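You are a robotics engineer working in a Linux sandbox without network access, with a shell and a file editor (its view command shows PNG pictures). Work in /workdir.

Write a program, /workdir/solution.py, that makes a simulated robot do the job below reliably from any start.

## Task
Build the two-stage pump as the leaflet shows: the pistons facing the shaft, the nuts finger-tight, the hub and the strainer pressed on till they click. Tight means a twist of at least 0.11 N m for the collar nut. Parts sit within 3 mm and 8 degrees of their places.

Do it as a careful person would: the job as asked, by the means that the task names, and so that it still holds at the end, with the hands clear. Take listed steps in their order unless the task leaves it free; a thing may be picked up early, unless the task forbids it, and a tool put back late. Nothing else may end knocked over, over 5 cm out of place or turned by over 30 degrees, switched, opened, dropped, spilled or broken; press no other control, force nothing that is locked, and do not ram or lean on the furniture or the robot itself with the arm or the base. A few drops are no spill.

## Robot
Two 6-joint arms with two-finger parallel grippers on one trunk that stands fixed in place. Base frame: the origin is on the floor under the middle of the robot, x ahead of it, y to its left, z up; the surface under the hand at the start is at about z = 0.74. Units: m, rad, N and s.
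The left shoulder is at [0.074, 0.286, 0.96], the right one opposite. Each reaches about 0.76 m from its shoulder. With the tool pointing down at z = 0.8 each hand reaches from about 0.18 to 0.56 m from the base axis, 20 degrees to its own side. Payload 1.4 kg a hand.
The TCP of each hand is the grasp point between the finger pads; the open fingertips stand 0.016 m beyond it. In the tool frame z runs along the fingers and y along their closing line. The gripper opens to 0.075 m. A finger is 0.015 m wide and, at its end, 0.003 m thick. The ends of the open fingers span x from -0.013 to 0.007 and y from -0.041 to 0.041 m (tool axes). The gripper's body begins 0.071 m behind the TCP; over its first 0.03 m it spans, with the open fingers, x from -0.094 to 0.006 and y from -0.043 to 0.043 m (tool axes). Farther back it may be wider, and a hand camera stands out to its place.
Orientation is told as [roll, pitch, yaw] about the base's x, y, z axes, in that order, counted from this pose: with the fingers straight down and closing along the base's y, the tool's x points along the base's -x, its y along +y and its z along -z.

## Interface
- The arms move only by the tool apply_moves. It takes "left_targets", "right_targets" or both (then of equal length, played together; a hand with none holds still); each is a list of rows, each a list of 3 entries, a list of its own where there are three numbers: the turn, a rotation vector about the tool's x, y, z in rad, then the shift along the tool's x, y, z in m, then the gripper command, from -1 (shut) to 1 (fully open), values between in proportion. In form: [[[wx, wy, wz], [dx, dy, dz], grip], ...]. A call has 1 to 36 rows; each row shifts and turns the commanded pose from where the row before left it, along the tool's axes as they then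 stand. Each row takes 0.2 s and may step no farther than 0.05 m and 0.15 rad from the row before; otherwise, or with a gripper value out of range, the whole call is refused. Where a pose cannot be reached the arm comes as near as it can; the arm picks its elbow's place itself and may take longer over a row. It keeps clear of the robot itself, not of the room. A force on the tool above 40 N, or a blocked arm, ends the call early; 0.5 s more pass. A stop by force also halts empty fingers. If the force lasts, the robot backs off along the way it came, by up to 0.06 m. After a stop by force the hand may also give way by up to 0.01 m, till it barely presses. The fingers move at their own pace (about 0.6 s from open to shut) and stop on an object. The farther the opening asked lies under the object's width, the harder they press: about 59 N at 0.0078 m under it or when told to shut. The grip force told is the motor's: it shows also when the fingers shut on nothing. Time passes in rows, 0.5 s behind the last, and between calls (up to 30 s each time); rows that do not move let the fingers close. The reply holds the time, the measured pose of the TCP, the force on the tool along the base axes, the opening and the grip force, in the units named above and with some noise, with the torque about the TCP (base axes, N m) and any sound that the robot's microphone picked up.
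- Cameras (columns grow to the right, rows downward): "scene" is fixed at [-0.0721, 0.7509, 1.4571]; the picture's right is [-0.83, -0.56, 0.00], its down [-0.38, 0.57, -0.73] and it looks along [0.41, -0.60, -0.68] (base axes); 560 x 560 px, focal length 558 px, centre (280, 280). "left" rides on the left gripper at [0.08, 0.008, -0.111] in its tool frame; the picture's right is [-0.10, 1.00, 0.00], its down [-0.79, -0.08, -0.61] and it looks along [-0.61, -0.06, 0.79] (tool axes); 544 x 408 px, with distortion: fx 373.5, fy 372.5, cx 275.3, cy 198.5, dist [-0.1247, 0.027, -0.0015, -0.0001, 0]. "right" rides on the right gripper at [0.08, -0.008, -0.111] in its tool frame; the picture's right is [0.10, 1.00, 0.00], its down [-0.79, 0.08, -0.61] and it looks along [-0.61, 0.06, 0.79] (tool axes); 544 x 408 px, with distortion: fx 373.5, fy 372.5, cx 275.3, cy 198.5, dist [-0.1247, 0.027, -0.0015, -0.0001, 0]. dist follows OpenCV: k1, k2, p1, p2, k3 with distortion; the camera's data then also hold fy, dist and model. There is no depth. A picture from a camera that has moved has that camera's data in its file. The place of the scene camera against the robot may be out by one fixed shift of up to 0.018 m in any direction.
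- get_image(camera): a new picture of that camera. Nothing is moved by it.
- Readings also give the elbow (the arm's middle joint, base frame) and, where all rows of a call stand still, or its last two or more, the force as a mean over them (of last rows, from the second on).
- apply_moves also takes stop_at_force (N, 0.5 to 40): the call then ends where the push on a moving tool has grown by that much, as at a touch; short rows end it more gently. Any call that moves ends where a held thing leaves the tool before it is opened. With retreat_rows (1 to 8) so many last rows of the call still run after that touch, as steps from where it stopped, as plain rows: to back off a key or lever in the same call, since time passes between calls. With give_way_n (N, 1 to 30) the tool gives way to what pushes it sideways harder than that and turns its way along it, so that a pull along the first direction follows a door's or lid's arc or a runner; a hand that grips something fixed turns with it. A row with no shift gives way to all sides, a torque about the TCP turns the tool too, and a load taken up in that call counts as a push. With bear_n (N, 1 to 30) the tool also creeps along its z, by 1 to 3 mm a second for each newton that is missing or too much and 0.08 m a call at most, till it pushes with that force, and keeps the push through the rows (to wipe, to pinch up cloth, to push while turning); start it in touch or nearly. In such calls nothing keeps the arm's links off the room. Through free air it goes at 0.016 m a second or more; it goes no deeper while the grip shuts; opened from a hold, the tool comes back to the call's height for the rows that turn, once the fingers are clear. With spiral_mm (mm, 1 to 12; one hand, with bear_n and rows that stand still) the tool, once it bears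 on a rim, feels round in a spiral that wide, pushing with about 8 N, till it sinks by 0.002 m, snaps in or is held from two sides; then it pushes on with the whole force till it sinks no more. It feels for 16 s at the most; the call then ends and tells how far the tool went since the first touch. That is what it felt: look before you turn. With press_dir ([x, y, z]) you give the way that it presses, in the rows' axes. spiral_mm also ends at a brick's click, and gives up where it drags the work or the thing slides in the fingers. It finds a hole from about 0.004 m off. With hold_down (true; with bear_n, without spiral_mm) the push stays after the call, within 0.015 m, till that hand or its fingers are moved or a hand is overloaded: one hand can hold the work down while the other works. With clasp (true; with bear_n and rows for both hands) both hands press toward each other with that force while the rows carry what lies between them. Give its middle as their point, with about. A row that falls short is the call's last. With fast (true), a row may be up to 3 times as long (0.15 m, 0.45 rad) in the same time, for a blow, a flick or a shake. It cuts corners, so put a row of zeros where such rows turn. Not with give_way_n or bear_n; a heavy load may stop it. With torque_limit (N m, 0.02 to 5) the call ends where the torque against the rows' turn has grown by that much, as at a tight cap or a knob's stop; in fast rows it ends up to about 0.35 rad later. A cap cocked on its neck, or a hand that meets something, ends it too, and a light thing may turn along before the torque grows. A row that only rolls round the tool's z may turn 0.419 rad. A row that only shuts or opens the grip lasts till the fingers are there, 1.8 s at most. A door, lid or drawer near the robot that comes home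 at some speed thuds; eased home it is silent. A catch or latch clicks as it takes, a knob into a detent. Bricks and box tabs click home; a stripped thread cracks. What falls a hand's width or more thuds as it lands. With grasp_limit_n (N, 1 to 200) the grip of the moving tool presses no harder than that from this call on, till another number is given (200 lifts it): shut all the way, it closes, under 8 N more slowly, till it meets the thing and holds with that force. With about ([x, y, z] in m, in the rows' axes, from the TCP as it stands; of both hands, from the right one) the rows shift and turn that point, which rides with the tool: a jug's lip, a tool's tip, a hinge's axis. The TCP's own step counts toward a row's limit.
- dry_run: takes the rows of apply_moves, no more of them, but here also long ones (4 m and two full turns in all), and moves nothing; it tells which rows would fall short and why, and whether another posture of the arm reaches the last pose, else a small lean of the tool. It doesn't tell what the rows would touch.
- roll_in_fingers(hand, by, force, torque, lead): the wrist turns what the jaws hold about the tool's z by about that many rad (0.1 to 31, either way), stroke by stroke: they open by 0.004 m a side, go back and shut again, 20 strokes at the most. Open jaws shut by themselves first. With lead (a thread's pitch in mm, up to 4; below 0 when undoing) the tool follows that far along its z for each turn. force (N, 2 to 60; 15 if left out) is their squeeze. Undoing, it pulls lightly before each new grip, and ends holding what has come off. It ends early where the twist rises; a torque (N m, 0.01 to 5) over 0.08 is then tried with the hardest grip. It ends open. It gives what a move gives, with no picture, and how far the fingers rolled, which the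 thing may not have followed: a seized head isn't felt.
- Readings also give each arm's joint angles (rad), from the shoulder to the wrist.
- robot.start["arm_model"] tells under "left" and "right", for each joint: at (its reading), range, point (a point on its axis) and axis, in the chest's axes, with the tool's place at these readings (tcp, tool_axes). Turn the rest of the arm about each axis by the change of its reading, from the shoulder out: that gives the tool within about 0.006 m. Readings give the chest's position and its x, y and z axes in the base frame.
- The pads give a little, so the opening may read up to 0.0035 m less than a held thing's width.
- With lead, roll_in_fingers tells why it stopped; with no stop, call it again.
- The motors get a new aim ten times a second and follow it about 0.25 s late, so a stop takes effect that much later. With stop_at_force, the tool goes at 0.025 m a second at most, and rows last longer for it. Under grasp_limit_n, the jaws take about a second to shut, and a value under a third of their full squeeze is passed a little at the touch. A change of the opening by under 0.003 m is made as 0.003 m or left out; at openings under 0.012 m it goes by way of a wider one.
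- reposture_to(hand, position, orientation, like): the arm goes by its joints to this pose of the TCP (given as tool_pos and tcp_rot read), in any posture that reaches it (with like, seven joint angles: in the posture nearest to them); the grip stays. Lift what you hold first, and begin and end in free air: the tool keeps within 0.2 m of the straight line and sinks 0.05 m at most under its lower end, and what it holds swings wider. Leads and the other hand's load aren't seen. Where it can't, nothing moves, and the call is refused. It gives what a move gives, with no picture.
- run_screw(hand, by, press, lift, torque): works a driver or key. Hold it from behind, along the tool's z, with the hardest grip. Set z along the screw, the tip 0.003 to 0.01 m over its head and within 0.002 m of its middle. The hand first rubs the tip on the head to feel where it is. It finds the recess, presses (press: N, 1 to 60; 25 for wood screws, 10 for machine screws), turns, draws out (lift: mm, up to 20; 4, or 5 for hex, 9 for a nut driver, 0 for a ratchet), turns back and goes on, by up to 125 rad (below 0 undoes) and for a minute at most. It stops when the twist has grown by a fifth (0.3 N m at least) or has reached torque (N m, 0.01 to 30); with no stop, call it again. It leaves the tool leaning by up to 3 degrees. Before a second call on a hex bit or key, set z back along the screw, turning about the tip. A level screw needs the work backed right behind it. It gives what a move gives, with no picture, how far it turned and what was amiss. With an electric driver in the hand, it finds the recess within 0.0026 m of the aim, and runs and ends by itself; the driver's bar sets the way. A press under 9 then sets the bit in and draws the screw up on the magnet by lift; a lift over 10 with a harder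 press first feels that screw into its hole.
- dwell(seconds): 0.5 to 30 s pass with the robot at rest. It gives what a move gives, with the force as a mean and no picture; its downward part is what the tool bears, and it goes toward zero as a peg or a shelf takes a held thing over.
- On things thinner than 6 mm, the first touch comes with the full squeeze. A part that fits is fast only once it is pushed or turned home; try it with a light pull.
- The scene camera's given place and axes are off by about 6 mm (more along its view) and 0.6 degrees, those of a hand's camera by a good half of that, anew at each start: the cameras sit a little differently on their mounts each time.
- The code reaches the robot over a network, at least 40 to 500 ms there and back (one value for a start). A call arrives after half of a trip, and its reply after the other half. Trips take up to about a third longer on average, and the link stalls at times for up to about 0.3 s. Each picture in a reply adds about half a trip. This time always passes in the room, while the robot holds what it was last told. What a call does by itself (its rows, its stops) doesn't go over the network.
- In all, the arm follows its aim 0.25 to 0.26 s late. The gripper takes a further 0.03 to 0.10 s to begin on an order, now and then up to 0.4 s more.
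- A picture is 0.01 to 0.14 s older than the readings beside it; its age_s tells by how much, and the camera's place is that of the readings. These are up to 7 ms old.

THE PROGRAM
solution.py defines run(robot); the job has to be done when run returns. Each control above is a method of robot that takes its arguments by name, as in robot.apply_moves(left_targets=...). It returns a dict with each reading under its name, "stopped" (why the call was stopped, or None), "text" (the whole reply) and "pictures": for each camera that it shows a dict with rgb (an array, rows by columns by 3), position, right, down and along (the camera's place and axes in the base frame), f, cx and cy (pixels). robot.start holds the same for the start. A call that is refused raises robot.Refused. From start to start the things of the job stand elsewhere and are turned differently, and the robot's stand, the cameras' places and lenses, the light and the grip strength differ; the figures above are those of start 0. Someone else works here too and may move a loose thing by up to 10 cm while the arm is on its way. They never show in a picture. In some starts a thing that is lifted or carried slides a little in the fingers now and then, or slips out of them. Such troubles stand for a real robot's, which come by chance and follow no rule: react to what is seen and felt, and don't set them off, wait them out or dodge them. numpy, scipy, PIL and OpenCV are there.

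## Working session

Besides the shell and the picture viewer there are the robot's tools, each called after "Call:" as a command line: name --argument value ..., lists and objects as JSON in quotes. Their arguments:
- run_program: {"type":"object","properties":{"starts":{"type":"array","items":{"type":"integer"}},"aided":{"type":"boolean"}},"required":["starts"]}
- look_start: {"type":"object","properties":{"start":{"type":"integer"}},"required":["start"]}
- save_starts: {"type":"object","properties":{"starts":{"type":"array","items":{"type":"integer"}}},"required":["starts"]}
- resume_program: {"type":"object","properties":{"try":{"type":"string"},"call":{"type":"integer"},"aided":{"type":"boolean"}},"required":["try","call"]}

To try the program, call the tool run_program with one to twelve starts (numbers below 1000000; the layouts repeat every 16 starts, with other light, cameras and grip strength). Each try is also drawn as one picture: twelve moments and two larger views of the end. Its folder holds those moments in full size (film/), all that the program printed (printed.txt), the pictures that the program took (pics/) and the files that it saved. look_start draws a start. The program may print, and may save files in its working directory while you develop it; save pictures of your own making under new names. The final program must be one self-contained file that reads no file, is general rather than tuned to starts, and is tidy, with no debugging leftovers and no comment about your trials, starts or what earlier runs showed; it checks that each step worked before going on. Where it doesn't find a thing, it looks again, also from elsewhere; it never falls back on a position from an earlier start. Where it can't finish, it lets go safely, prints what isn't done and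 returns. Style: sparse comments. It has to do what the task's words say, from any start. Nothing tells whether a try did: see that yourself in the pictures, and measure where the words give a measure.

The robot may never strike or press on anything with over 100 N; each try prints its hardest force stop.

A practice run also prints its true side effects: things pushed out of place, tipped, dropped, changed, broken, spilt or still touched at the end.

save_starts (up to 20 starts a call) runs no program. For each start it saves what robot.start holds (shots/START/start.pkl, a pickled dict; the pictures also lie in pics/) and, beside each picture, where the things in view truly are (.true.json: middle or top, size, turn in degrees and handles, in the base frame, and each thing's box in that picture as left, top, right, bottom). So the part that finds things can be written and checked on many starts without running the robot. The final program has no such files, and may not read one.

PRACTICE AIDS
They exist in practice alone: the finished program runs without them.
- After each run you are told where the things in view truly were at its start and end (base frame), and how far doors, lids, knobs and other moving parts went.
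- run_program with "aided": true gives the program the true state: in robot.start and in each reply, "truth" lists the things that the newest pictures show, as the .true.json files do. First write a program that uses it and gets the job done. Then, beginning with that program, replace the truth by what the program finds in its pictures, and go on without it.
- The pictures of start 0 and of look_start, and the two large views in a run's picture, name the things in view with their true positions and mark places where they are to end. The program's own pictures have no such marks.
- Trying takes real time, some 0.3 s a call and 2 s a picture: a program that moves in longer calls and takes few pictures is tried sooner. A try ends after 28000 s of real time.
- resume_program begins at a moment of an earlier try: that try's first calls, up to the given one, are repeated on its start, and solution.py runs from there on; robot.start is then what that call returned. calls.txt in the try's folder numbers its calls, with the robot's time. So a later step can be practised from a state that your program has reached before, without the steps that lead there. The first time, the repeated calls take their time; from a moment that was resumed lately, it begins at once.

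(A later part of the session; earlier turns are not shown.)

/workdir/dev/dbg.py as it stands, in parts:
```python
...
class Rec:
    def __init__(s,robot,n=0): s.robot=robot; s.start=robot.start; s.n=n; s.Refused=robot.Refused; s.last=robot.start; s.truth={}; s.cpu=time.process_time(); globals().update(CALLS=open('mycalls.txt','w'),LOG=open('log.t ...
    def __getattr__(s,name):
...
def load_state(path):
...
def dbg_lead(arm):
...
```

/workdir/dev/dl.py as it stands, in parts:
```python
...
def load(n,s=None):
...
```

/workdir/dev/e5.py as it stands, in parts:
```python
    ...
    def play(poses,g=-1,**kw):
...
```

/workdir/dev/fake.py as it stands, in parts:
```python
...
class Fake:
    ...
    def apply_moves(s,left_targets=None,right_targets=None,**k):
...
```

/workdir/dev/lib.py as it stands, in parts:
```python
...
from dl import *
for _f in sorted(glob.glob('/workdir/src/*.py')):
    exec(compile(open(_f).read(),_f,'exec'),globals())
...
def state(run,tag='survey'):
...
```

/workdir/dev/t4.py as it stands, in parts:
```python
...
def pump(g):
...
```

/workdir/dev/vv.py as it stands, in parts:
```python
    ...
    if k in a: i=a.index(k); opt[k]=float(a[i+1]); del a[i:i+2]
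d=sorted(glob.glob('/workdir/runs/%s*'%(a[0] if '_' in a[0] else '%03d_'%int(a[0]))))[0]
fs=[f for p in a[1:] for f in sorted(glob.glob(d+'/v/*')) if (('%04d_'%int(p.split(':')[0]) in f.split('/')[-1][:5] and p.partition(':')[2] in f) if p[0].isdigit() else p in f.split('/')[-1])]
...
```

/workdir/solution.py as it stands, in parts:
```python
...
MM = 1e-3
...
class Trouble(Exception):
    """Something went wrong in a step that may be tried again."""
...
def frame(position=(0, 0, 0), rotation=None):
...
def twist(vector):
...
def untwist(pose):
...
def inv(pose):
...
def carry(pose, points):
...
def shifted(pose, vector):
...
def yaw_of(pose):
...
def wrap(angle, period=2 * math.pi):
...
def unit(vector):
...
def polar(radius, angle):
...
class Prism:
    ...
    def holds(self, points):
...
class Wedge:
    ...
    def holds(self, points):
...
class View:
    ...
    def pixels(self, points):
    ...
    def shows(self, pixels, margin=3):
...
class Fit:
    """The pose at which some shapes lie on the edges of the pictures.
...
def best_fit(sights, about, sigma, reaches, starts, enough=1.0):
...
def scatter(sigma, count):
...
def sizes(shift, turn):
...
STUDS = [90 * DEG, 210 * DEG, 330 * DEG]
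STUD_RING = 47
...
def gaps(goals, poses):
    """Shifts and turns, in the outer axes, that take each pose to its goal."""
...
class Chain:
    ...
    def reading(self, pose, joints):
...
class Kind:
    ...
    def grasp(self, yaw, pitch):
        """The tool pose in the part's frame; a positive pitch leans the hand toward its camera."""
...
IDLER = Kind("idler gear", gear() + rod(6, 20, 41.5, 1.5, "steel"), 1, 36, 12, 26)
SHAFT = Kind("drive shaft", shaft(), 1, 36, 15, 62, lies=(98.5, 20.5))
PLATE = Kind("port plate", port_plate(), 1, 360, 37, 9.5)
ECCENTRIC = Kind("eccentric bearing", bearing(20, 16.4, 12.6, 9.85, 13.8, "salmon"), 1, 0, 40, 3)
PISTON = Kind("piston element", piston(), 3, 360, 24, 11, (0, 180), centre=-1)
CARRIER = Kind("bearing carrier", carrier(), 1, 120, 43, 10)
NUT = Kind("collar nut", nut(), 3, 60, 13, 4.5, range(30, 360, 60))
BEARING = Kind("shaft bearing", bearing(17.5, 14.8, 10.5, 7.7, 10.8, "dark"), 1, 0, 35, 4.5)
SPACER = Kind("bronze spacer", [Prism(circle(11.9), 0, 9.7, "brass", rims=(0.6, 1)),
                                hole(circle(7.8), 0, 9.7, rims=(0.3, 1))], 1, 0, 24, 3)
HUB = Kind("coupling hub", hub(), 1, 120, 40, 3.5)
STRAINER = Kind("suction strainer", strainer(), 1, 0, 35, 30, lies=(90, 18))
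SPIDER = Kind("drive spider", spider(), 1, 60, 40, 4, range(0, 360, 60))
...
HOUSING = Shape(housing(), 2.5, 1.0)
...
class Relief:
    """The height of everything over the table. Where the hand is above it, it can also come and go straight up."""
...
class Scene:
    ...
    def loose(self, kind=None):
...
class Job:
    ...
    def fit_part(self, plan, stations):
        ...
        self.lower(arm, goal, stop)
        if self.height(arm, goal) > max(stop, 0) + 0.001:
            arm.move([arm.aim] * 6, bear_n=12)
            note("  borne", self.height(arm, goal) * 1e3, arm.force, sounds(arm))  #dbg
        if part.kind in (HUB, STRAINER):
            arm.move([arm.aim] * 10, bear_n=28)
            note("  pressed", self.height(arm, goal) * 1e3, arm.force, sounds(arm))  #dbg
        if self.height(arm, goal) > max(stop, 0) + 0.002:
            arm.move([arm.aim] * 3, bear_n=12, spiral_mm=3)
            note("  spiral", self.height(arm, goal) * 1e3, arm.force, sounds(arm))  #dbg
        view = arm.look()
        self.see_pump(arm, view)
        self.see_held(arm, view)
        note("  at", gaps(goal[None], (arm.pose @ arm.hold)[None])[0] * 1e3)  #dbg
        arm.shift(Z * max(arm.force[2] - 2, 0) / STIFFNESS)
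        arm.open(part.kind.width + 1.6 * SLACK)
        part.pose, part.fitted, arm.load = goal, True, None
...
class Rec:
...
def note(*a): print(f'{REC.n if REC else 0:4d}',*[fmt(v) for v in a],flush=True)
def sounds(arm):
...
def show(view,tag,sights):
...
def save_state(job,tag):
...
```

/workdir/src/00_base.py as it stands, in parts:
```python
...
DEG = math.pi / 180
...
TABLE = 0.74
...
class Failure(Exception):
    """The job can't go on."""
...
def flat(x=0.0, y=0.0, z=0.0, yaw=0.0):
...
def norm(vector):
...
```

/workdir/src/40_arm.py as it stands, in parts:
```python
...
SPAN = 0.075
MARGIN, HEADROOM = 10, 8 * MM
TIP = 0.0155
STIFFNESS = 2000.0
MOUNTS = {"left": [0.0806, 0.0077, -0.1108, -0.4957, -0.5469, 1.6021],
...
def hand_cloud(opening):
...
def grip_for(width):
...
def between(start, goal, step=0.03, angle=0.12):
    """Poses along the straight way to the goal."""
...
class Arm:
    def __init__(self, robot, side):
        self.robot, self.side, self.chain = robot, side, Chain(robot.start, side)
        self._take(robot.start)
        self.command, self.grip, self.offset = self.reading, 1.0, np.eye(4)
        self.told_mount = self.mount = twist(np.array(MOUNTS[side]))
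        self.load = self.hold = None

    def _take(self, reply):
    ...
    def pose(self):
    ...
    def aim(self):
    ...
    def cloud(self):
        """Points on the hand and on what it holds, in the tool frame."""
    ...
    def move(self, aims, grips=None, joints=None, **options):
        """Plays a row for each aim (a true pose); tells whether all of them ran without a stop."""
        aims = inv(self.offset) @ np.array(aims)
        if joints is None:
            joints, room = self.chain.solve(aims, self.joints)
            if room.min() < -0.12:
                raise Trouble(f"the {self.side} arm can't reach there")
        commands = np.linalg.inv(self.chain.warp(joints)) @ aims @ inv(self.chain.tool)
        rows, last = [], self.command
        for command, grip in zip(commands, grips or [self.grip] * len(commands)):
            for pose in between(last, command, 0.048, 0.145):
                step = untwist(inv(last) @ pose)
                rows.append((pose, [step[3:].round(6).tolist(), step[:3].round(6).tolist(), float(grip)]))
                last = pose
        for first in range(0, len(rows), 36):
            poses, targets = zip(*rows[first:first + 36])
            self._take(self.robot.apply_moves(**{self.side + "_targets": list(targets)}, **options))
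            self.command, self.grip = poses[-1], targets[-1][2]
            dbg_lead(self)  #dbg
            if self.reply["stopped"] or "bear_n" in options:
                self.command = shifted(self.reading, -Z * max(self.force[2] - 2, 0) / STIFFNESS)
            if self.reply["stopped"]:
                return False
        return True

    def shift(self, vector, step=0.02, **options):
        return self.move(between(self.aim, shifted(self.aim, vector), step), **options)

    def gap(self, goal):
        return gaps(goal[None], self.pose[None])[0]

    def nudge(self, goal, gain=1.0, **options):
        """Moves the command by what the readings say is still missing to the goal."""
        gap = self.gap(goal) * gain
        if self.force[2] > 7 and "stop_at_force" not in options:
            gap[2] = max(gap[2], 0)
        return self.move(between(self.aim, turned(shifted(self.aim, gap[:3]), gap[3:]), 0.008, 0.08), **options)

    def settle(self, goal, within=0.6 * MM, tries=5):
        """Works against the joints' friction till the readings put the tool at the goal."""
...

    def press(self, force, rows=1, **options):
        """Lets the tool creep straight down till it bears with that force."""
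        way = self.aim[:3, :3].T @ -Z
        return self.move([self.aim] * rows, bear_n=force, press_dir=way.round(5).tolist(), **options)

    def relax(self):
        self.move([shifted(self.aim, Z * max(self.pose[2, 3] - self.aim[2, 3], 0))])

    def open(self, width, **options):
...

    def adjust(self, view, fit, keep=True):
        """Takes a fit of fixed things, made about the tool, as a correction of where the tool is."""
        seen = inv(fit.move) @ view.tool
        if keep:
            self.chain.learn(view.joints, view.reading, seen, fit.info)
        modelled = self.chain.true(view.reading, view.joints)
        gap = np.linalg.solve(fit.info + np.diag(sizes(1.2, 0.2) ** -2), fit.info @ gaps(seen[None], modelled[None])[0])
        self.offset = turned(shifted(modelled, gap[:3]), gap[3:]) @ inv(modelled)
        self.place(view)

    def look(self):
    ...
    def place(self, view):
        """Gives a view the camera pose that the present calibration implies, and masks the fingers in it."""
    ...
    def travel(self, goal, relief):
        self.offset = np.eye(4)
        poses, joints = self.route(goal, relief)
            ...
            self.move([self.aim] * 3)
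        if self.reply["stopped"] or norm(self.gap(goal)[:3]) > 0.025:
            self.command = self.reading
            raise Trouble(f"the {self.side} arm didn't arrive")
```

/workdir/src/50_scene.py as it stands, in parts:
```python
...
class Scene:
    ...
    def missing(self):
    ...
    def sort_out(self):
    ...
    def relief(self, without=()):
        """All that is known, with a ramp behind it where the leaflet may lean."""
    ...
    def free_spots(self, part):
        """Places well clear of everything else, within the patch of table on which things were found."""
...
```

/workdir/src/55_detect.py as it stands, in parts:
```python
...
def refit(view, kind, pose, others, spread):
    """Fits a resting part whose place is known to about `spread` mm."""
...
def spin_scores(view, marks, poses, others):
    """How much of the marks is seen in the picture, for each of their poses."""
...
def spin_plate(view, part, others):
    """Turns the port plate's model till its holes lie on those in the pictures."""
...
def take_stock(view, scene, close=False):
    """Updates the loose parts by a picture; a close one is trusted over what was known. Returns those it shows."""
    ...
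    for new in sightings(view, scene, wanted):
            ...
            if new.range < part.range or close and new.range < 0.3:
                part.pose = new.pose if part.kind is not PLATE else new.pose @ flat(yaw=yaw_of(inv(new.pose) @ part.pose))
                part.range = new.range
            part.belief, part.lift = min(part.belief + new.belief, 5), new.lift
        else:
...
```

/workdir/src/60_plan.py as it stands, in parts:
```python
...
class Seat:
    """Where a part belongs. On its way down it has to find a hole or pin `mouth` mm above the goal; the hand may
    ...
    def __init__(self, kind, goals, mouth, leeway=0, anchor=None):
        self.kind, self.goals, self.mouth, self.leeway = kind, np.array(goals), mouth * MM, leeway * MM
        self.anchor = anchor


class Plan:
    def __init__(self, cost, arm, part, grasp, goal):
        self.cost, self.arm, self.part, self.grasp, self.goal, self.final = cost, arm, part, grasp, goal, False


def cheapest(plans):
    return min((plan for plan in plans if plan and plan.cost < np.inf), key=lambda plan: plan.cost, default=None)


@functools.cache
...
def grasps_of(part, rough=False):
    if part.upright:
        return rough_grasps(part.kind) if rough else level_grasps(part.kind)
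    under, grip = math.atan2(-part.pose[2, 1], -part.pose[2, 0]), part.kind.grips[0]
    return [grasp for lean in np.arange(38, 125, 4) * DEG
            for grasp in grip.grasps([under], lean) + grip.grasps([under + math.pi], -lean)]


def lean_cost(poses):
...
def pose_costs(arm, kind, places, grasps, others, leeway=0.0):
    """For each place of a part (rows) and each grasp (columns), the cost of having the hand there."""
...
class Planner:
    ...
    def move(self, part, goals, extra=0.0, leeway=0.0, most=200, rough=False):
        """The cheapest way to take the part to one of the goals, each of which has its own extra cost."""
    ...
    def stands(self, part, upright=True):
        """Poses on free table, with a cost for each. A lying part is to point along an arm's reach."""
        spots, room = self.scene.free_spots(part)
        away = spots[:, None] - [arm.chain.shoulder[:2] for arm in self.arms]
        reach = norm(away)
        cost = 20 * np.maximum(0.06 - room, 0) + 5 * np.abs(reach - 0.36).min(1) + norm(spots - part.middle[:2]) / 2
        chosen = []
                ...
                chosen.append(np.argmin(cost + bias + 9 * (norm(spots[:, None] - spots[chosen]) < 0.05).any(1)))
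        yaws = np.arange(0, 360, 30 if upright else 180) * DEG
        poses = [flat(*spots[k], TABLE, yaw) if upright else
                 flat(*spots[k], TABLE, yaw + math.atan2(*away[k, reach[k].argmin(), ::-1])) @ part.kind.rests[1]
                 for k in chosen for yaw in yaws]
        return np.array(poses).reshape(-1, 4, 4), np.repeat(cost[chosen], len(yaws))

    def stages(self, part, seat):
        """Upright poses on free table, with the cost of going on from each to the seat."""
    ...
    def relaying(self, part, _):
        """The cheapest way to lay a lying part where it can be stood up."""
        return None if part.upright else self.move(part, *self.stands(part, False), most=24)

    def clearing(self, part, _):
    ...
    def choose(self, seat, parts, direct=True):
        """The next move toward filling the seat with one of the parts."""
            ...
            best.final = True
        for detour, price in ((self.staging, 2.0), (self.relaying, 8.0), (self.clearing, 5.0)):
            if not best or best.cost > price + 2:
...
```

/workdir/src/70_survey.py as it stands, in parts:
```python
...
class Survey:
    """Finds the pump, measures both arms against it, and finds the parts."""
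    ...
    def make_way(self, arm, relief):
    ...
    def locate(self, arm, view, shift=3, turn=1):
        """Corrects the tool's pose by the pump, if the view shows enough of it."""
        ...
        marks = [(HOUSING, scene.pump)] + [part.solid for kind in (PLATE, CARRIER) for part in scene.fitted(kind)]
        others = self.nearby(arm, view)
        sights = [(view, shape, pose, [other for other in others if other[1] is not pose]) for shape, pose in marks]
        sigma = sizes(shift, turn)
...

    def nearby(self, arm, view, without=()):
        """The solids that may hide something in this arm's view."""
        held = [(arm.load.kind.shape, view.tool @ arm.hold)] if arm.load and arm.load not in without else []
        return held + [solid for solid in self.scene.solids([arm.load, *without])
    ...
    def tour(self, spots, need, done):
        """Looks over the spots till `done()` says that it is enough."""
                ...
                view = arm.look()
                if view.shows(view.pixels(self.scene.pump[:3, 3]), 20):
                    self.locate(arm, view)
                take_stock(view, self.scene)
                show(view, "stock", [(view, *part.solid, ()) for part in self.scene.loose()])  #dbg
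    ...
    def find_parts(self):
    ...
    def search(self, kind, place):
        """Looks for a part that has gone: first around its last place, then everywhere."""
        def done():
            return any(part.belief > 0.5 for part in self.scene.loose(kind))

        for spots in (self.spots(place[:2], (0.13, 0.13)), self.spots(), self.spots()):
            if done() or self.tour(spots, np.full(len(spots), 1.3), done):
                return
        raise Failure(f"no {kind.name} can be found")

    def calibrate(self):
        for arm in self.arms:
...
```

```bash
cd /workdir; python - <<'E'
s=open('src/60_plan.py').read()
s=s.replace('''        """Poses on free table, with a cost for each. A lying part is to point along an arm's reach."""
        spots, room = self.scene.free_spots(part)
        away = spots[:, None] - [arm.chain.shoulder[:2] for arm in self.arms]
        reach = norm(away)
''','''        """Poses on free table, with a cost for each."""
        spots, room = self.scene.free_spots(part)
        reach = norm(spots[:, None] - [arm.chain.shoulder[:2] for arm in self.arms])
''')
s=s.replace('''        yaws = np.arange(0, 360, 30 if upright else 180) * DEG
        poses = [flat(*spots[k], TABLE, yaw) if upright else
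                 flat(*spots[k], TABLE, yaw + math.atan2(*away[k, reach[k].argmin(), ::-1])) @ part.kind.rests[1]
                 for k in chosen for yaw in yaws]
        return np.array(poses).reshape(-1, 4, 4), np.repeat(cost[chosen], len(yaws))
''','''        yaws, rest = np.arange(0, 360, 30) * DEG, np.eye(4) if upright else part.kind.rests[1]
        poses = [flat(*spots[k], TABLE, yaw) @ rest for k in chosen for yaw in yaws]
        return np.array(poses).reshape(-1, 4, 4), np.repeat(cost[chosen], len(yaws))
''')
s=s.replace('''        return None if part.upright else self.move(part, *self.stands(part, False), most=24)
''','''        if part.upright:
            return None
        (stands, cost), others = self.stands(part, False), self.scene.relief([part])
        righting = [grasp for grasp in grasps_of(part) if grasp.pose[2, 2] < -0.5]
        cost += np.min([pose_costs(arm, part.kind, stands, righting, others).min(1) for arm in self.arms], 0)
        return self.move(part, stands, cost, most=24)
''')
s=s.replace("(self.relaying, 8.0)","(self.relaying, 7.0)")
open('src/60_plan.py','w').write(s)
E
cd dev; export OMP_NUM_THREADS=1 OPENBLAS_NUM_THREADS=1; (python t19.py 11 12 > ../tmp/a.txt 2>&1 & python t19.py 6 9 15 > ../tmp/b.txt 2>&1; wait); cat ../tmp/a.txt ../tmp/b.txt
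```

```text
11 5s sha 8.5r32>0.1l7
12 13s gea 8.1r-12/-27w16>0.4r14, sha 9.6l8~>9.4l0~>9.4l0~>9.4l0~>, bea 4.3r0w12>0.9r20, ele 4.0r32, ele 3.6r0>1.1l14
6 6s ele 4.0r0>1.7l26, ele 3.1r0>0.7l14, nut 3.0r32, str 8.9l36>0.1l7, spi 3.0r32
9 6s ele 2.5r0>0.1l0, nut 6.5r26w14>0.7l14, str 7.2r36>0.1l7
15 9s EARLY collar nut 6.0r14w14>, gea 4.7l40, sha 10.1r0~>8.9r36>0.4r7, ele 3.1r0>0.9r14
```

```bash
cd /workdir; sed -i 's/(self.staging, 2.0), (self.relaying, 7.0), (self.clearing, 5.0)/(self.staging, 2.0), (self.clearing, 6.0), (self.relaying, 11.0)/' src/60_plan.py; cd dev; python t19.py 12 15; grep -n "def settle" -A22 ../src/40_arm.py | head -5; tail -12 ../runs/013_start7/mycalls.txt | cut -c1-330; cat a2.py
```

```text
12 13s gea 8.1r-12/-27w16>0.4r14, sha 13.6l8~>10.5l-40>0.9r20, bea 4.3r0w12>0.9r20, ele NONE, ele 3.2r26
15 9s EARLY collar nut 6.0r14w14>, gea 4.7l40, sha 14.1r0~>8.9r36>0.4r7, ele 3.1r0>0.9r14
97:    def settle(self, goal, within=0.6 * MM, tries=5):
98-        """Works against the joints' friction till the readings put the tool at the goal."""
99-        for attempt in range(tries):
100-            gap = self.gap(goal)
101-            if norm(gap[:3] * [1, 1, 0.4]) < within and norm(gap[3:]) < 15 * within:
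def run(robot):
    global REC,JOB
    REC=Rec(robot); note('T0',T0%10000,time.time()%10000)
    JOB=job=Job(REC); sv=job.survey; sv.calibrate()
    for v in sv.views: v._slopes=v._headings=None
    g=np.mgrid[0.18:0.69:0.025,-0.52:0.6:0.025].reshape(2,-1).T; g=np.c_[g,np.full(len(g),.752)]
    g=g[~HOUSING.holds(carry(inv(job.scene.pump),g))]
    note('cal done',time.time()-T0)
    sv.views+=sv.tour(g,1.3); job.truth=robot.start['truth']
    save_state(job,'survey'); note('end',time.time()%10000)tail: cannot open '../runs/013_start7/mycalls.txt' for reading: No such file or directory
```

```bash
cd /workdir; python - <<'E'
s=open('src/40_arm.py').read()
a=s.index('        for first in range(0, len(rows), 36):'); b=s.index('    def shift(')
s=s[:a]+'''        for first in range(0, len(rows), 36):
            poses, targets = zip(*rows[first:first + 36])
            self._take(self.robot.apply_moves(**{self.side + "_targets": list(targets)}, **options))
            self._follow([self.command, *poses], options)
            self.grip = targets[-1][2]
            dbg_lead(self)  #dbg
            if self.reply["stopped"]:
                return False
        return True

    def _follow(self, path, options):
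        """Reckons where a call has left the commanded pose."""
        self.command = path[-1]
        if self.reply["stopped"]:
            path = np.array([pose for start, end in zip(path, path[1:]) for pose in [start, *between(start, end, MM, 0.01)]])
            self.command = path[norm(gaps(path, self.reading[None]) * [1, 1, 1, 0.1, 0.1, 0.1]).argmin()]
        gap = self.reading[:3, 3] - self.command[:3, 3]
        if "press_dir" in options:
            way = self.command[:3, :3] @ options["press_dir"]
            lead = way * max(self.force[2] - 2, 0) / STIFFNESS
            self.command = shifted(self.command, lead + (gap if "spiral_mm" in options else way * (gap @ way)))
        elif self.reply["stopped"] and norm(gap) > 5 * MM:
            self.command = self.reading

'''+s[b:]
s=s.replace('''    def press(self, force''','''    def sink(self, goal, within=0.7 * MM):
        """Goes down to the goal, ready to stop at a touch; tells how far above it the tool has stayed."""
        stops = 0
        for attempt in range(5):
            gap = self.gap(goal)
            if stops > 1 or norm(gap[:3] * [1, 1, 0.7]) < within:
                break
            stops += not self.nudge(goal, 1.0 if attempt < 2 else 0.7, stop_at_force=7)
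        return -self.gap(goal)[2]

    def press(self, force''')
s=s.replace('''        self.move([shifted(self.aim, Z * max(self.pose[2, 3] - self.aim[2, 3], 0))])
''','''        self.move([shifted(self.pose, Z * max(self.force[2], 0) / RIGIDITY)])
''')
s=s.replace("STIFFNESS = 2000.0","STIFFNESS, RIGIDITY = 2000.0, 10000.0")
s=s.replace('''        if self.reply["stopped"] or norm(self.gap(goal)[:3]) > 0.025:
            self.command = self.reading
            raise Trouble(f"the {self.side} arm didn't arrive")
''','''        if self.reply["stopped"] or norm(self.gap(goal)[:3]) > 0.025:
            self.command = self.reading
            raise Trouble(f"the {self.side} arm didn't arrive")
        self.command = self.command @ twist(untwist(inv(self.command) @ self.reading) * 0.3)
''')
open('src/40_arm.py','w').write(s)

s=open('src/55_detect.py').read()
s=s.replace('''                part.pose = new.pose if part.kind is not PLATE else new.pose @ flat(yaw=yaw_of(inv(new.pose) @ part.pose))
''','''                spin = yaw_of(inv(new.pose) @ part.pose) * new.upright
                rest = wrap(spin, part.kind.period) if part.kind.period and part.kind is not PLATE else 0
                part.pose = new.pose @ flat(yaw=spin - rest)
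''')
open('src/55_detect.py','w').write(s)

s=open('src/60_plan.py').read()
s=s.replace('''        self.anchor = anchor

''','''        self.anchor = anchor

    def nearest(self, pose):
        return self.goals[norm(gaps(self.goals, pose[None])).argmin()]

    def follow(self, change):
        if self.kind is SHAFT:
            self.goals = self.goals @ flat(yaw=-yaw_of(change))
        else:
            self.goals = change @ self.goals

''',1)
open('src/60_plan.py','w').write(s)

s=open('src/70_survey.py').read()
s=s.replace('''        def done():
            return any(part.belief > 0.5 for part in self.scene.loose(kind))

        for spots in (self.spots(place[:2], (0.13, 0.13)), self.spots(), self.spots()):
            if done() or self.tour(spots, np.full(len(spots), 1.3), done):
                return
        raise Failure(f"no {kind.name} can be found")
''','''        def done():
            return kind not in self.scene.missing()

        for spots in (self.spots(place[:2], (0.13, 0.13)), self.spots(), self.spots()):
            if done() or self.tour(spots, np.full(len(spots), 1.3), done):
                return
        if not self.scene.loose(kind):
            raise Failure(f"no {kind.name} can be found")
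''')
s=s.replace('''    def nearby(self, arm, view, without=()):
        """The solids that may hide something in this arm's view."""
''','''    def nearby(self, arm, view, without=()):
        """The solids that may hide something in this arm's view."""
''')
s=s.replace('''        others = self.nearby(arm, view)
        sights = [(view, shape, pose, [other''','''        if not view.shows(view.pixels(carry(scene.pump, HOUSING.points[::20]))).mean() > 0.15:
            return False
        others = self.nearby(arm, view)
        sights = [(view, shape, pose, [other''')
s=s.replace('''                if view.shows(view.pixels(self.scene.pump[:3, 3]), 20):
                    self.locate(arm, view)
''','''                self.locate(arm, view)
''')
open('src/70_survey.py','w').write(s)
E
cat > src/75_handle.py <<'E'
# ---------------------------------------------------------------- taking, setting down and fitting one part

class Handler:
    def __init__(self, survey, planner):
        self.survey, self.planner, self.scene, self.arms = survey, planner, survey.scene, survey.arms

    def see_part(self, arm, view, part, spread):
        """Fits a resting part; what it seems to be off in height is put down to the arm."""
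        others = self.survey.nearby(arm, view, [part])
        fit = refit(view, part.kind, part.pose, others, spread)
        note("  part", fit.quality, fit.weakest, fit.count, fit.state * 1e3)  #dbg
        show(view, "part", [(view, part.kind.shape, fit.move @ part.pose, others)])  #dbg
        if fit.quality < 0.33:
            return False
        part.pose = fit.move @ part.pose
        if part.kind is PLATE:
            spin_plate(view, part, others)
        if part.upright:
            part.pose = shifted(part.pose, -Z * fit.state[2])
            arm.offset = frame(-Z * fit.state[2]) @ arm.offset
        return True

    def see_held(self, arm, view, loose=False):
        """Fits the part in the fingers, where it may have slid."""
        part, kind, pose = arm.load, arm.load.kind, view.tool @ arm.hold
        axis = pose[:3, 2]
        across = unit(np.cross(view.tool[:3, 1], axis))
        about = frame(carry(view.tool, Z * 0.01), np.c_[across, np.cross(axis, across), axis])
        sights = [(view, kind.shape, pose, self.survey.nearby(arm, view, [part]))]
        spin = 2 if kind.period else 0
        fit = Fit(sights, about, sizes((1.2, 0.4, 1.2), (0.3, 0.8, spin)), (5, 3, 2))
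        sigma = sizes((3, 2, 3), (15, 5, 8)) if loose else sizes((3, 0.5, 4), (0.5, 6, 2 * spin))
        wide = best_fit(sights, about, sigma, (10, 6, 3, 2), scatter(sigma, 24 if loose or fit.quality < 0.4 else 4))
        note("  held", fit.quality, fit.count, fit.state * 1e3, "wide", wide.quality, wide.state * 1e3)  #dbg
        if wide.quality > fit.quality + 0.04:
            fit = wide
        part.pose = fit.move @ pose
        if kind is PLATE:
            part.pose = Fit([(view, PLATE_HOLES, part.pose, sights[0][3] + [(PLATE_BOSS, part.pose)])], part.pose,
                            sizes(0, (0, 0, 2)), (5, 3, 2)).move @ part.pose
        show(view, "held", [(view, kind.shape, part.pose, sights[0][3])])  #dbg
        if fit.quality < 0.25:
            raise Trouble(f"the {kind.name} isn't seen in the hand")
        arm.hold = inv(view.tool) @ part.pose

    def see_fitted(self, arm, view, part):
        """Follows a fitted part, which may lean and turn in its play."""
        kind, others = part.kind, self.survey.nearby(arm, view, [part])
        if kind is SHAFT and not self.scene.fitted(ECCENTRIC):
            poses = [part.pose @ flat(yaw=k * kind.period) for k in range(10)]
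            scores = 0.6 * part.spins + spin_scores(view, kind.shape, poses, others)
            note("  throw", scores - scores.max())  #dbg
            part.pose, part.spins = poses[scores.argmax()], np.roll(scores, -scores.argmax())
        sigma = sizes(0.3, (0.7, 0.7, 4 if kind.period else 0))
        fit = best_fit([(view, kind.shape, part.pose, others)], part.pose, sigma, (6, 3, 2),
                       [sizes(0, (0, 0, turn)) for turn in ((0, 9, -9, 18) if kind in (IDLER, HUB) else (0,))])
        note("  fitted", kind.name, fit.quality, fit.count, fit.state * 1e3, untwist(inv(self.scene.pump) @ fit.move @ part.pose) * 1e3)  #dbg
        show(view, "fitted", [(view, kind.shape, fit.move @ part.pose, others)])  #dbg
        if fit.quality > 0.3:
            part.pose = fit.move @ part.pose

    def approach(self, plan):
        """Looks at the part from above; tells whether the plan still holds."""
        arm, part, scene = plan.arm, plan.part, self.scene
        relief, pose = scene.relief(), part.pose @ plan.grasp.pose
        self.survey.make_way(arm, relief)
        arm.grip = grip_for(plan.grasp.opening + 0.03)
        height = max(relief.rise(pose[None], hand_cloud(SPAN), MARGIN)[0] + 0.015, 0.045)
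        arm.travel(shifted(pose, Z * height), relief)
        view = arm.look()
        self.survey.locate(arm, view)
        seen = take_stock(view, scene, close=True)
        show(view, "stock", [(view, *other.solid, ()) for other in scene.loose()])  #dbg
        note("  seen", [other.kind.name for other in seen], gaps((part.pose @ plan.grasp.pose)[None], pose[None])[0] * 1e3)  #dbg
        if part not in seen and not self.see_part(arm, view, part, 5):
            part.belief = 0
            scene.sort_out()
            self.survey.search(part.kind, part.middle)
            return False
        cost = pose_costs(arm, part.kind, part.pose[None], [plan.grasp], scene.relief([part]))[0, 0]
        moved = gaps((part.pose @ plan.grasp.pose)[None], pose[None])[0]
        return cost < plan.cost + 0.8 and norm(moved[:3]) < 0.02 and norm(moved[3:]) < 0.25

    def grab(self, plan):
        arm, part, grasp = plan.arm, plan.part, plan.grasp
        pose = part.pose @ grasp.pose
        self.planner.failed.append((arm, pose))
        height = max(self.scene.relief().rise(pose[None], hand_cloud(grasp.opening), 8)[0], 0) + 5 * MM
        arm.grip = grip_for(grasp.opening)
        arm.nudge(shifted(pose, Z * height))
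        for _ in range(2):
            if not self.see_part(arm, arm.look(), part, 2.5):
                raise Trouble(f"the {part.kind.name} isn't where it was")
            pose = part.pose @ grasp.pose
            far = norm(arm.gap(pose)[:2]) > 4 * MM
            arm.settle(shifted(pose, Z * height), MM, 3)
            if not far:
                break
        if arm.sink(pose) > 2.5 * MM:
            raise Trouble(f"the fingers meet something by the {part.kind.name}")
        hold = inv(arm.pose) @ part.pose
        arm.shut(15 if part.kind is SPIDER else 200)
        note("  closed", arm.opening * 1e3, grasp.width * 1e3, untwist(hold @ grasp.pose) * 1e3, arm.force)  #dbg
        if not -5 * MM < arm.opening - grasp.width < 3 * MM or arm.opening < 1.5 * MM:
            arm.open(grasp.opening)
            raise Trouble(f"the fingers miss the {part.kind.name}")
        hold[1, 3] = inv(grasp.pose)[1, 3]
        arm.take(part, hold)
        arm.shift(Z * 0.012)
        arm.check_load()
        self.see_held(arm, arm.look(), loose=grasp.price > 0.9)
        self.planner.failed.pop()

    def release(self, arm):
        part = arm.load
        arm.relax()
        part.pose = arm.pose @ arm.hold
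        arm.open(arm.opening + 8 * MM)
        arm.load = None
        rise = Relief([carry(part.pose, part.kind.skin)]).rise(arm.pose[None], arm.cloud(), 8)[0]
        arm.shift(Z * (max(rise, 0) + 8 * MM))

    def set_down(self, arm, goal):
        part, relief = arm.load, self.scene.relief([arm.load])
        arm.travel(shifted(goal, Z * 0.015) @ inv(arm.hold), relief)
        self.see_held(arm, arm.look())
        arm.settle(shifted(goal, Z * 0.008) @ inv(arm.hold), 2 * MM)
        arm.press(4)
        arm.check_load()
        note("  down", self.height(arm, goal) * 1e3)  #dbg
        self.release(arm)
        part.pose = shifted(goal, (part.pose[:3, 3] - goal[:3, 3]) * [1, 1, 0])
        part.belief, part.range, part.spins = 5.0, 0.3, 0.0
        self.scene.sort_out()

    def put_aside(self, arm, seat=None):
        """Sets down what the arm holds, upright if it can."""
        part, planner = arm.load, self.planner
        plan = seat and seat.kind is part.kind and planner.place(arm, *planner.stages(part, seat))
        plan = plan or planner.place(arm, *planner.stands(part))
        plan = plan or len(part.kind.rests) > 1 and planner.place(arm, *planner.stands(part, False))
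        if not plan:
            raise Failure(f"the {part.kind.name} can't be set down as it is held")
        self.set_down(arm, plan.goal)

    def fetch(self, seat, parts=None):
        """Ends with a part held so that it can go to the seat. Given parts are only stood where that is easy."""
        for _ in range(10):
            if not self.scene.loose(seat.kind):
                self.survey.search(seat.kind, self.scene.pump[:3, 3])
            plan = self.planner.choose(seat, parts or self.scene.loose(seat.kind), not parts)
            arm, part = plan.arm, plan.part
            note(part.kind.name, arm.side, plan.cost, plan.final, "tool", (part.pose @ plan.grasp.pose)[2, :2] / -DEG, part.middle, plan.grasp.width * 1e3)  #dbg
            if not self.approach(plan):
                if parts and part not in self.scene.parts:
                    return None
                continue
            self.grab(plan)
            direct = plan.final and self.planner.place(arm, seat.goals, leeway=seat.leeway)
            if direct:
                return direct
            planned = not plan.final and self.planner.place(arm, plan.goal[None])
            if planned and planned.cost < plan.cost:
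                self.set_down(arm, plan.goal)
            else:
                self.put_aside(arm, seat)
            if parts and part in parts and part.upright:
                return None
        raise Trouble(f"the {seat.kind.name} can't be taken")

    @staticmethod
    def height(arm, goal):
        return (arm.pose @ arm.hold)[2, 3] - goal[2, 3] + max(arm.force[2], 0) / RIGIDITY

    def sight(self, arm, seat):
        """Sees pump, held part and seat anew; gives the goal."""
        arm.check_load()
        view = arm.look()
        self.survey.locate(arm, view)
        self.see_held(arm, view)
        if seat.anchor:
            before = seat.anchor.pose
            self.see_fitted(arm, view, seat.anchor)
            seat.follow(seat.anchor.pose @ inv(before))
        return seat.nearest(arm.load.pose)

    def align(self, arm, seat, height, within):
        """Brings the held part over its seat, by what the camera sees of both."""
        for _ in range(3):
            goal = self.sight(arm, seat)
            gap = gaps(shifted(goal, Z * height)[None], (arm.pose @ arm.hold)[None])[0]
            note("  align", gap * 1e3)  #dbg
            if norm(gap[:2]) < within and norm(gap[3:]) < 25 * within:
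                break
            arm.settle(shifted(goal, Z * height) @ inv(arm.hold), 0.7 * within, 4)
            if norm(gap[:2]) < 2 * within and norm(gap[3:]) < 50 * within:
                break
        return goal

    def insert(self, arm, seat, goal):
        """Lowers the held part till it bears on its seat; gives the goal."""
        part, relief = arm.load, self.scene.relief([arm.load])
        height = max(relief.rise(goal[None], part.kind.cloud, 4)[0], seat.mouth) + 7 * MM
        arm.travel(shifted(goal, Z * height) @ inv(arm.hold), relief)
        goal, height = self.align(arm, seat, height, 1.2 * MM), seat.mouth + 3 * MM
        arm.sink(shifted(goal, Z * height) @ inv(arm.hold))
        for attempt in range(4):
            height = max(height, self.height(arm, goal))
            goal = self.align(arm, seat, height, 0.5 * MM)
            for options in ({}, {"spiral_mm": 2 + attempt}):
                arm.press(8 if options else 5, **options)
                arm.check_load()
                height = self.height(arm, goal)
                note("  press", options, height * 1e3, gaps(goal[None], (arm.pose @ arm.hold)[None])[0] * 1e3, arm.force, sounds(arm))  #dbg
                if height < seat.leeway + 2.5 * MM:
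                    return goal
            height += 3 * MM
            arm.relax()
            arm.shift(Z * 4 * MM)
        raise Trouble(f"the {part.kind.name} doesn't go into its place")

    def recover(self):
        """Frees the hands after a mishap."""
        for arm in self.arms:
            part = arm.load
            if part and arm.holding:
                self.put_aside(arm)
            elif part:
                arm.load, part.belief, part.pose = None, 0, arm.pose @ arm.hold
                self.scene.sort_out()
                self.survey.search(part.kind, part.middle)
E
cat > src/80_job.py <<'E'
# ---------------------------------------------------------------- the leaflet's steps

def turns(step):
    return np.arange(0, 360, step) * DEG


class Job:
    def __init__(self, robot):
        self.arms = [Arm(robot, side) for side in ("left", "right")]
        self.scene = Scene()
        self.survey = Survey(self.arms, self.scene)
        self.planner = Planner(self.arms, self.scene)
        self.handler = Handler(self.survey, self.planner)

    def persist(self, action, *arguments):
        """Runs an action, and again after each mishap."""
        for _ in range(6):
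            try:
                self.handler.recover()
                return action(*arguments)
            except Trouble as trouble:
                print(f"Trying again: {trouble}.")
                note("TROUBLE", trouble)  #dbg
                reason = trouble
        raise Failure(reason)

    def seat(self, kind):
        on, fitted = self.scene.on_pump, self.scene.fitted
        if kind is IDLER:
            return Seat(kind, [on(0, -30, 21, yaw) for yaw in turns(30)], 15)
        if kind is SHAFT:
            mesh = 18 * DEG - yaw_of(inv(self.scene.pump) @ fitted(IDLER)[0].pose)
            return Seat(kind, [on(0, 0, 21, mesh + yaw) for yaw in turns(36)], 15, anchor=fitted(IDLER)[0])
        if kind is PLATE:
            return Seat(kind, [on(0, 0, 45.8)], 49.4)
        shaft = fitted(SHAFT)[0]
        if kind is ECCENTRIC:
            return Seat(kind, [shaft.pose @ flat(1.5 * MM, 0, 42.6 * MM, yaw) for yaw in turns(36)], 13, anchor=shaft)
        if kind is PISTON:
            angle = STUDS[::-1][len(fitted(kind))]
            return Seat(kind, [on(*polar(STUD_RING, angle), 52.8, angle)], 42.4)
        if kind is CARRIER:
            return Seat(kind, [on(0, 0, 78.7, yaw) for yaw in turns(120)], 17)
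        if kind is NUT:
            angle = STUDS[::-1][len(fitted(kind))]
            return Seat(kind, [on(*polar(STUD_RING, angle), 86, yaw) for yaw in turns(15)], 9, 9)
        if kind is STRAINER:
            return Seat(kind, [on(-88, 0, 32.6, yaw) for yaw in turns(15)], 13, 6)
        if kind is SPIDER:
            hub = fitted(HUB)[0]
            return Seat(kind, [hub.pose @ flat(0, 0, 13 * MM, yaw) for yaw in turns(60)], 12, 5, hub)
        level, mouth, leeway = {BEARING: (65.3, 22.6, 6), SPACER: (76.2, 11.5, 0), HUB: (86, 14, 6)}[kind]
        return Seat(kind, [shaft.pose @ flat(0, 0, level * MM, yaw) for yaw in turns(15)], mouth, leeway, shaft)

    def install(self, kind):
        handler, seat = self.handler, self.seat(kind)
        plan = handler.fetch(seat)
        arm, part = plan.arm, plan.part
        goal = handler.insert(arm, seat, plan.goal)
        arm.press(28 if kind in (HUB, STRAINER) else 10, 3)
        note("  home", handler.height(arm, goal) * 1e3, arm.force, sounds(arm))  #dbg
        handler.release(arm)
        part.pose, part.fitted = goal, True
        self.scene.sort_out()
        arm.open(SPAN)
        view = arm.look()
        self.survey.locate(arm, view)
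        handler.see_fitted(arm, view, part)
E
python - <<'E'
s=open('/workdir/src/40_arm.py').read()
s=s.replace('''    def adjust(self''','''    def shut(self, force=200):
        self.open(0, **({} if force == self.squeeze else {"grasp_limit_n": force}))
        self.squeeze = force

    def take(self, part, hold):
        self.load, self.hold, self.width = part, hold, self.opening

    @property
    def holding(self):
        return self.opening > max(self.width - 6 * MM, self.width / 2)

    def check_load(self):
        if not self.holding:
            raise Trouble(f"the {self.load.kind.name} has slipped out")

    def adjust(self''')
s=s.replace("        self.load = self.hold = None\n","        self.load, self.hold, self.width, self.squeeze = None, None, 0.0, 200\n")
open('/workdir/src/40_arm.py','w').write(s)
E
cat > dev/a3.py <<'E'
def run(robot):
    global REC,JOB
    REC=Rec(robot)
    JOB=job=Job(REC); job.survey.calibrate(); job.survey.find_parts(); note([(p.kind.name,round(p.belief,1)) for p in job.scene.parts])
    save_state(job,'survey')
    for i,kind in enumerate([IDLER,SHAFT,PLATE,ECCENTRIC,PISTON,PISTON,PISTON,CARRIER]):
        try: job.persist(job.install,kind)
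        except Failure as f: print('FAIL',f); break
        save_state(job,str(i))
E
./mk dbg a3; python -m pyflakes solution.py 2>/dev/null | head
```

```text
2184 lines
```

```bash
cd /workdir; python - <<'E'
s=open('src/75_handle.py').read()
s=s.replace('''        for arm in self.arms:
            part = arm.load
            if part and arm.holding:
                self.put_aside(arm)
            elif part:
                arm.load, part.belief, part.pose = None, 0, arm.pose @ arm.hold
                self.scene.sort_out()
                self.survey.search(part.kind, part.middle)
''','''        for arm in self.arms:
            part = arm.load
            if part and arm.holding:
                self.put_aside(arm)
            elif part:
                arm.load, part.belief, part.pose = None, 0, arm.pose @ arm.hold
                self.scene.sort_out()
                self.survey.search(part.kind, part.middle)
            rise = self.scene.relief().rise(arm.pose[None], arm.cloud(), MARGIN)[0]
            if rise > 0:
                arm.shift(Z * (rise + HEADROOM))
''')
open('src/75_handle.py','w').write(s)
E
./mk dbg a3; python - <<'E'
import ast,builtins,symtable
src=open('/workdir/solution.py').read(); t=symtable.symtable(src,'s','exec'); g={s.get_name() for s in t.get_symbols()}|set(dir(builtins))
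def walk(t):
    for s in t.get_symbols():
        if s.is_global() and s.get_name() not in g: print(t.get_name(),s.get_name())
    for c in t.get_children(): walk(c)
walk(t)
E
```

```text
2187 lines
call CALLS
dbg_lead CALLS
```

Call:
run_program --starts '[14]'

```text
start 14: the program crashed; ended at 103 s after 49 calls; force stops 0; side effects: none; picture: runs/014_start14/film.png
truly, at the start (base frame, m): drive shaft middle [0.227, 0.158, 0.79], turned 148.0 degrees; idler gear middle [0.548, 0.054, 0.761], turned 108.0 degrees; port plate middle [0.286, 0.496, 0.749], turned 122.0 degrees; eccentric bearing middle [0.397, -0.045, 0.747], turned 6.0 degrees; piston element middle [0.461, -0.041, 0.753], turned -49.0 degrees; piston element middle [0.32, -0.213, 0.753], turned -37.0 degrees; piston element middle [0.549, -0.282, 0.753], turned -162.0 degrees; bearing carrier middle [0.502, 0.439, 0.749], turned -40.0 degrees; shaft bearing middle [0.545, 0.093, 0.745], turned 174.0 degrees; bronze spacer middle [0.284, -0.121, 0.745], turned -106.0 degrees; drive spider middle [0.538, -0.023, 0.745], turned -85.0 degrees; collar nut middle [0.352, -0.262, 0.748], turned -139.0 degrees; collar nut middle [0.359, -0.11, 0.748], turned -127.0 degrees; collar nut middle [0.55, -0.142, 0.748], turned 19.0 degrees; coupling hub middle [0.55, 0.253, 0.752], turned -149.0 degrees; suction strainer middle [0.218, 0.028, 0.766], turned -68.0 degrees
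truly, at the end (base frame, m): drive shaft middle [0.227, 0.158, 0.79], turned 148.0 degrees; idler gear middle [0.548, 0.054, 0.761], turned 108.0 degrees; port plate middle [0.286, 0.496, 0.749], turned 122.0 degrees; eccentric bearing middle [0.397, -0.045, 0.747], turned 6.0 degrees; piston element middle [0.461, -0.041, 0.753], turned -49.0 degrees; piston element middle [0.549, -0.282, 0.753], turned -162.0 degrees; bearing carrier middle [0.502, 0.439, 0.749], turned -40.0 degrees; shaft bearing middle [0.545, 0.093, 0.745], turned 174.0 degrees; bronze spacer middle [0.284, -0.121, 0.745], turned -106.0 degrees; drive spider middle [0.538, -0.023, 0.745], turned -85.0 degrees; collar nut middle [0.359, -0.11, 0.748], turned -127.0 degrees; collar nut middle [0.55, -0.142, 0.748], turned 19.0 degrees; coupling hub middle [0.55, 0.253, 0.752], turned -149.0 degrees; suction strainer middle [0.218, 0.028, 0.766], turned -68.0 degrees; gear board middle [0.39, 0.29, 0.75], turned -90.0 degrees; leaflet middle [0.715, 0.115, 0.873], turned -96.0 degrees
Traceback (most recent call last):
  File "solution.py", line 2182, in run
    JOB=job=Job(REC); job.survey.calibrate(); job.survey.find_parts(); note([(p.kind.name,round(p.belief,1)) for p in job.scene.parts])
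                                              ~~~~~~~~~~~~~~~~~~~~~^^
  File "solution.py", line 1772, in find_parts
    if len(self.views) % 2 and self.locate(view.arm, view):
                               ~~~~~~~~~~~^^^^^^^^^^^^^^^^
  File "solution.py", line 1734, in locate
    show(view, "pump", sights)  #dbg
    ~~~~^^^^^^^^^^^^^^^^^^^^^^
  File "solution.py", line 2141, in show
    pickle.dump(dict(rgb=view.rgb,px=px,tag=tag,n=REC.n,pose=view.pose,tool=view.tool,side=view.arm.side,opening=view.opening,mount=view.arm.mount,
    ~~~~~~~~~~~^^^^^^^^^^^^^^^^^^^^^^^^^^^^^^^^^^^^^^^^^^^^^^^^^^^^^^^^^^^^^^^^^^^^^^^^^^^^^^^^^^^^^^^^^^^^^^^^^^^^^^^^^^^^^^^^^^^^^^^^^^^^^^^^^^^^
AttributeError: Can't get local object 'Rec.__getattr__.<locals>.call'
```

```bash
cd /workdir; sed -i 's/s.truth={}; s.cpu/s.seen=None; s.cpu/' dev/dbg.py; cat runs/014_start14/log.txt | cut -c1-200; cat > dev/a3.py <<'E'
def run(robot):
    global REC,JOB
    REC=Rec(robot)
    if RESUME: JOB=job=load_state(RESUME)
    else:
        JOB=job=Job(REC); job.survey.calibrate(); save_state(job,'cal')
    if job.survey.views:
        job.survey.find_parts(); note([(p.kind.name,round(float(p.belief),1)) for p in job.scene.parts]); save_state(job,'survey')
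    order=[IDLER,SHAFT,PLATE,ECCENTRIC,PISTON,PISTON,PISTON,CARRIER]
    for i in range(len(job.scene.fitted()),len(order)):
        try: job.persist(job.install,order[i])
        except Failure as f: print('FAIL',f); break
        save_state(job,str(i))
E
cat > mk <<'E'
#!/bin/bash
# ./mk [dbg DRIVER] [-r RUN:TAG]   or   ./mk final
cd /workdir; python - "$@" <<'P'
import glob,sys,re,symtable,builtins,pickle
a=sys.argv[1:]; res=None
if '-r' in a:
    i=a.index('-r'); run,tag=a[i+1].split(':'); del a[i:i+2]
    d=glob.glob('/workdir/runs/%s*'%(run if '_' in run else '%03d_'%int(run)))[0]; res=f'{d}/state_{tag}.pkl'
    print(d.split('/')[-1],[l for l in open(d+'/log.txt') if 'STATE %s '%tag in l])
final=a==['final']
parts=[open(f).read().strip('\n') for f in sorted(glob.glob('src/*.py'))+([] if final else ['dev/%s.py'%x for x in a])]
s='\n\n\n'.join(parts)+'\n'
s=''.join(l for l in s.splitlines(True) if not l.rstrip().endswith('#dbg')) if final else s+'RESUME=%r\n'%res
t=symtable.symtable(s,'s','exec'); g={x.get_name() for x in t.get_symbols() if x.is_assigned() or x.is_imported()}|set(dir(builtins))|({'CALLS'} if not final else set())
def walk(t):
    for x in t.get_symbols():
        if x.is_global() and x.get_name() not in g and not x.is_declared_global() and x.get_name()!='JOB': print('UNDEFINED',t.get_name(),x.get_name())
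    for c in t.get_children(): walk(c)
walk(t); open('solution.py','w').write(s); print(s.count('\n'),'lines')
P
E
./mk dbg a3
```

```text
   6 mount left 0.664 [-0.7 -1.0 1.9 1.8 1.6 1.5]
  14 mount right 0.588 [1.8 1.9 1.5 1.8 2.0 1.2]
  18 first sight left 0.651 [0.399 0.087 0.741 -0.046 -0.011 0.005]
  20 pump left 0.61 [0.5 -1.0 2.2 -3.8 -1.1 -1.4]
  22 pump left 0.634 [1.8 0.9 -1.5 6.1 -2.8 3.6]
  24 pump left 0.676 [-1.6 0.9 0.2 4.4 4.2 -3.2]
  26 pump left 0.614 [1.8 0.7 -0.0 -5.7 3.2 -0.5]
  28 pump left 0.658 [0.2 0.2 -0.6 0.3 7.1 -2.5]
  30 pump left 0.639 [0.1 0.2 0.4 -4.1 8.5 1.1]
  32 pump left 0.658 [-0.0 0.1 0.3 -3.5 -2.0 -1.3]
  35 first sight right 0.652 [0.399 0.072 0.732 -0.053 0.034 -0.042]
  37 pump right 0.657 [1.0 4.4 -0.3 -4.7 6.0 -7.4]
  39 pump right 0.682 [-2.8 -0.3 -0.4 -3.1 -8.1 7.0]
  41 pump right 0.668 [1.2 1.5 3.2 1.0 0.7 -3.7]
  43 pump right 0.636 [-1.2 1.8 0.3 3.6 -6.3 0.0]
  45 pump right 0.662 [-0.2 -0.4 -1.4 -1.6 6.7 -2.6]
  47 pump right 0.617 [0.9 0.0 0.3 -5.7 1.6 0.5]
  49 pump right 0.688 [-0.5 1.3 1.3 -3.4 -0.4 -0.2]
  49 pump at [0.400 0.115 0.740 0.000 0.000 0.046] [-32.3 -2.5 4.4 27.5 20.3 2.1 -18.6 -1.3 -58.6 3.6 -0.0 -1.5 0.0 9.7 -10.6 5.2 -0.2 -0.3 0.0 -1.0 -1.4 0.1] [26.9 -13.9 19.9 -77.9 -28.0 -47.3 -18.9 
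  49   pump 0.688 580 [-0.4 0.7 0.8 -2.5 0.0 -0.2] [0.4 0.4 0.4 3.0 2.5 2.3]
2192 lines
```

Call:
run_program --starts '[14]'

```text
start 14: the program ran to its end; ended at 768 s after 397 calls; force stops 0; side effects: none; picture: runs/015_start14/film.png
truly, at the start (base frame, m): drive shaft middle [0.227, 0.158, 0.79], turned 148.0 degrees; idler gear middle [0.548, 0.054, 0.761], turned 108.0 degrees; port plate middle [0.286, 0.496, 0.749], turned 122.0 degrees; eccentric bearing middle [0.397, -0.045, 0.747], turned 6.0 degrees; piston element middle [0.461, -0.041, 0.753], turned -49.0 degrees; piston element middle [0.32, -0.213, 0.753], turned -37.0 degrees; piston element middle [0.549, -0.282, 0.753], turned -162.0 degrees; bearing carrier middle [0.502, 0.439, 0.749], turned -40.0 degrees; shaft bearing middle [0.545, 0.093, 0.745], turned 174.0 degrees; bronze spacer middle [0.284, -0.121, 0.745], turned -106.0 degrees; drive spider middle [0.538, -0.023, 0.745], turned -85.0 degrees; collar nut middle [0.352, -0.262, 0.748], turned -139.0 degrees; collar nut middle [0.359, -0.11, 0.748], turned -127.0 degrees; collar nut middle [0.55, -0.142, 0.748], turned 19.0 degrees; coupling hub middle [0.55, 0.253, 0.752], turned -149.0 degrees; suction strainer middle [0.218, 0.028, 0.766], turned -68.0 degrees
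truly, at the end (base frame, m): drive shaft middle [0.4, 0.1, 0.811], turned 166.0 degrees; port plate middle [0.401, 0.1, 0.793], turned -90.0 degrees; eccentric bearing middle [0.398, 0.1, 0.809], turned -5.0 degrees; piston element middle [0.4, 0.142, 0.805], turned 90.0 degrees; piston element middle [0.364, 0.079, 0.805], turned -151.0 degrees; bearing carrier middle [0.4, 0.112, 0.828], turned -90.0 degrees; shaft bearing middle [0.545, 0.093, 0.745], turned 174.0 degrees; bronze spacer middle [0.284, -0.121, 0.745], turned -106.0 degrees; drive spider middle [0.538, -0.023, 0.745], turned -85.0 degrees; collar nut middle [0.352, -0.262, 0.748], turned -139.0 degrees; collar nut middle [0.359, -0.11, 0.748], turned -127.0 degrees; collar nut middle [0.55, -0.142, 0.748], turned 19.0 degrees; coupling hub middle [0.55, 0.253, 0.752], turned -149.0 degrees; suction strainer middle [0.218, 0.028, 0.766], turned -68.0 degrees; gear board middle [0.39, 0.29, 0.75], turned -90.0 degrees; leaflet middle [0.715, 0.115, 0.873], turned -96.0 degrees
Trying again: the left arm didn't arrive.
```

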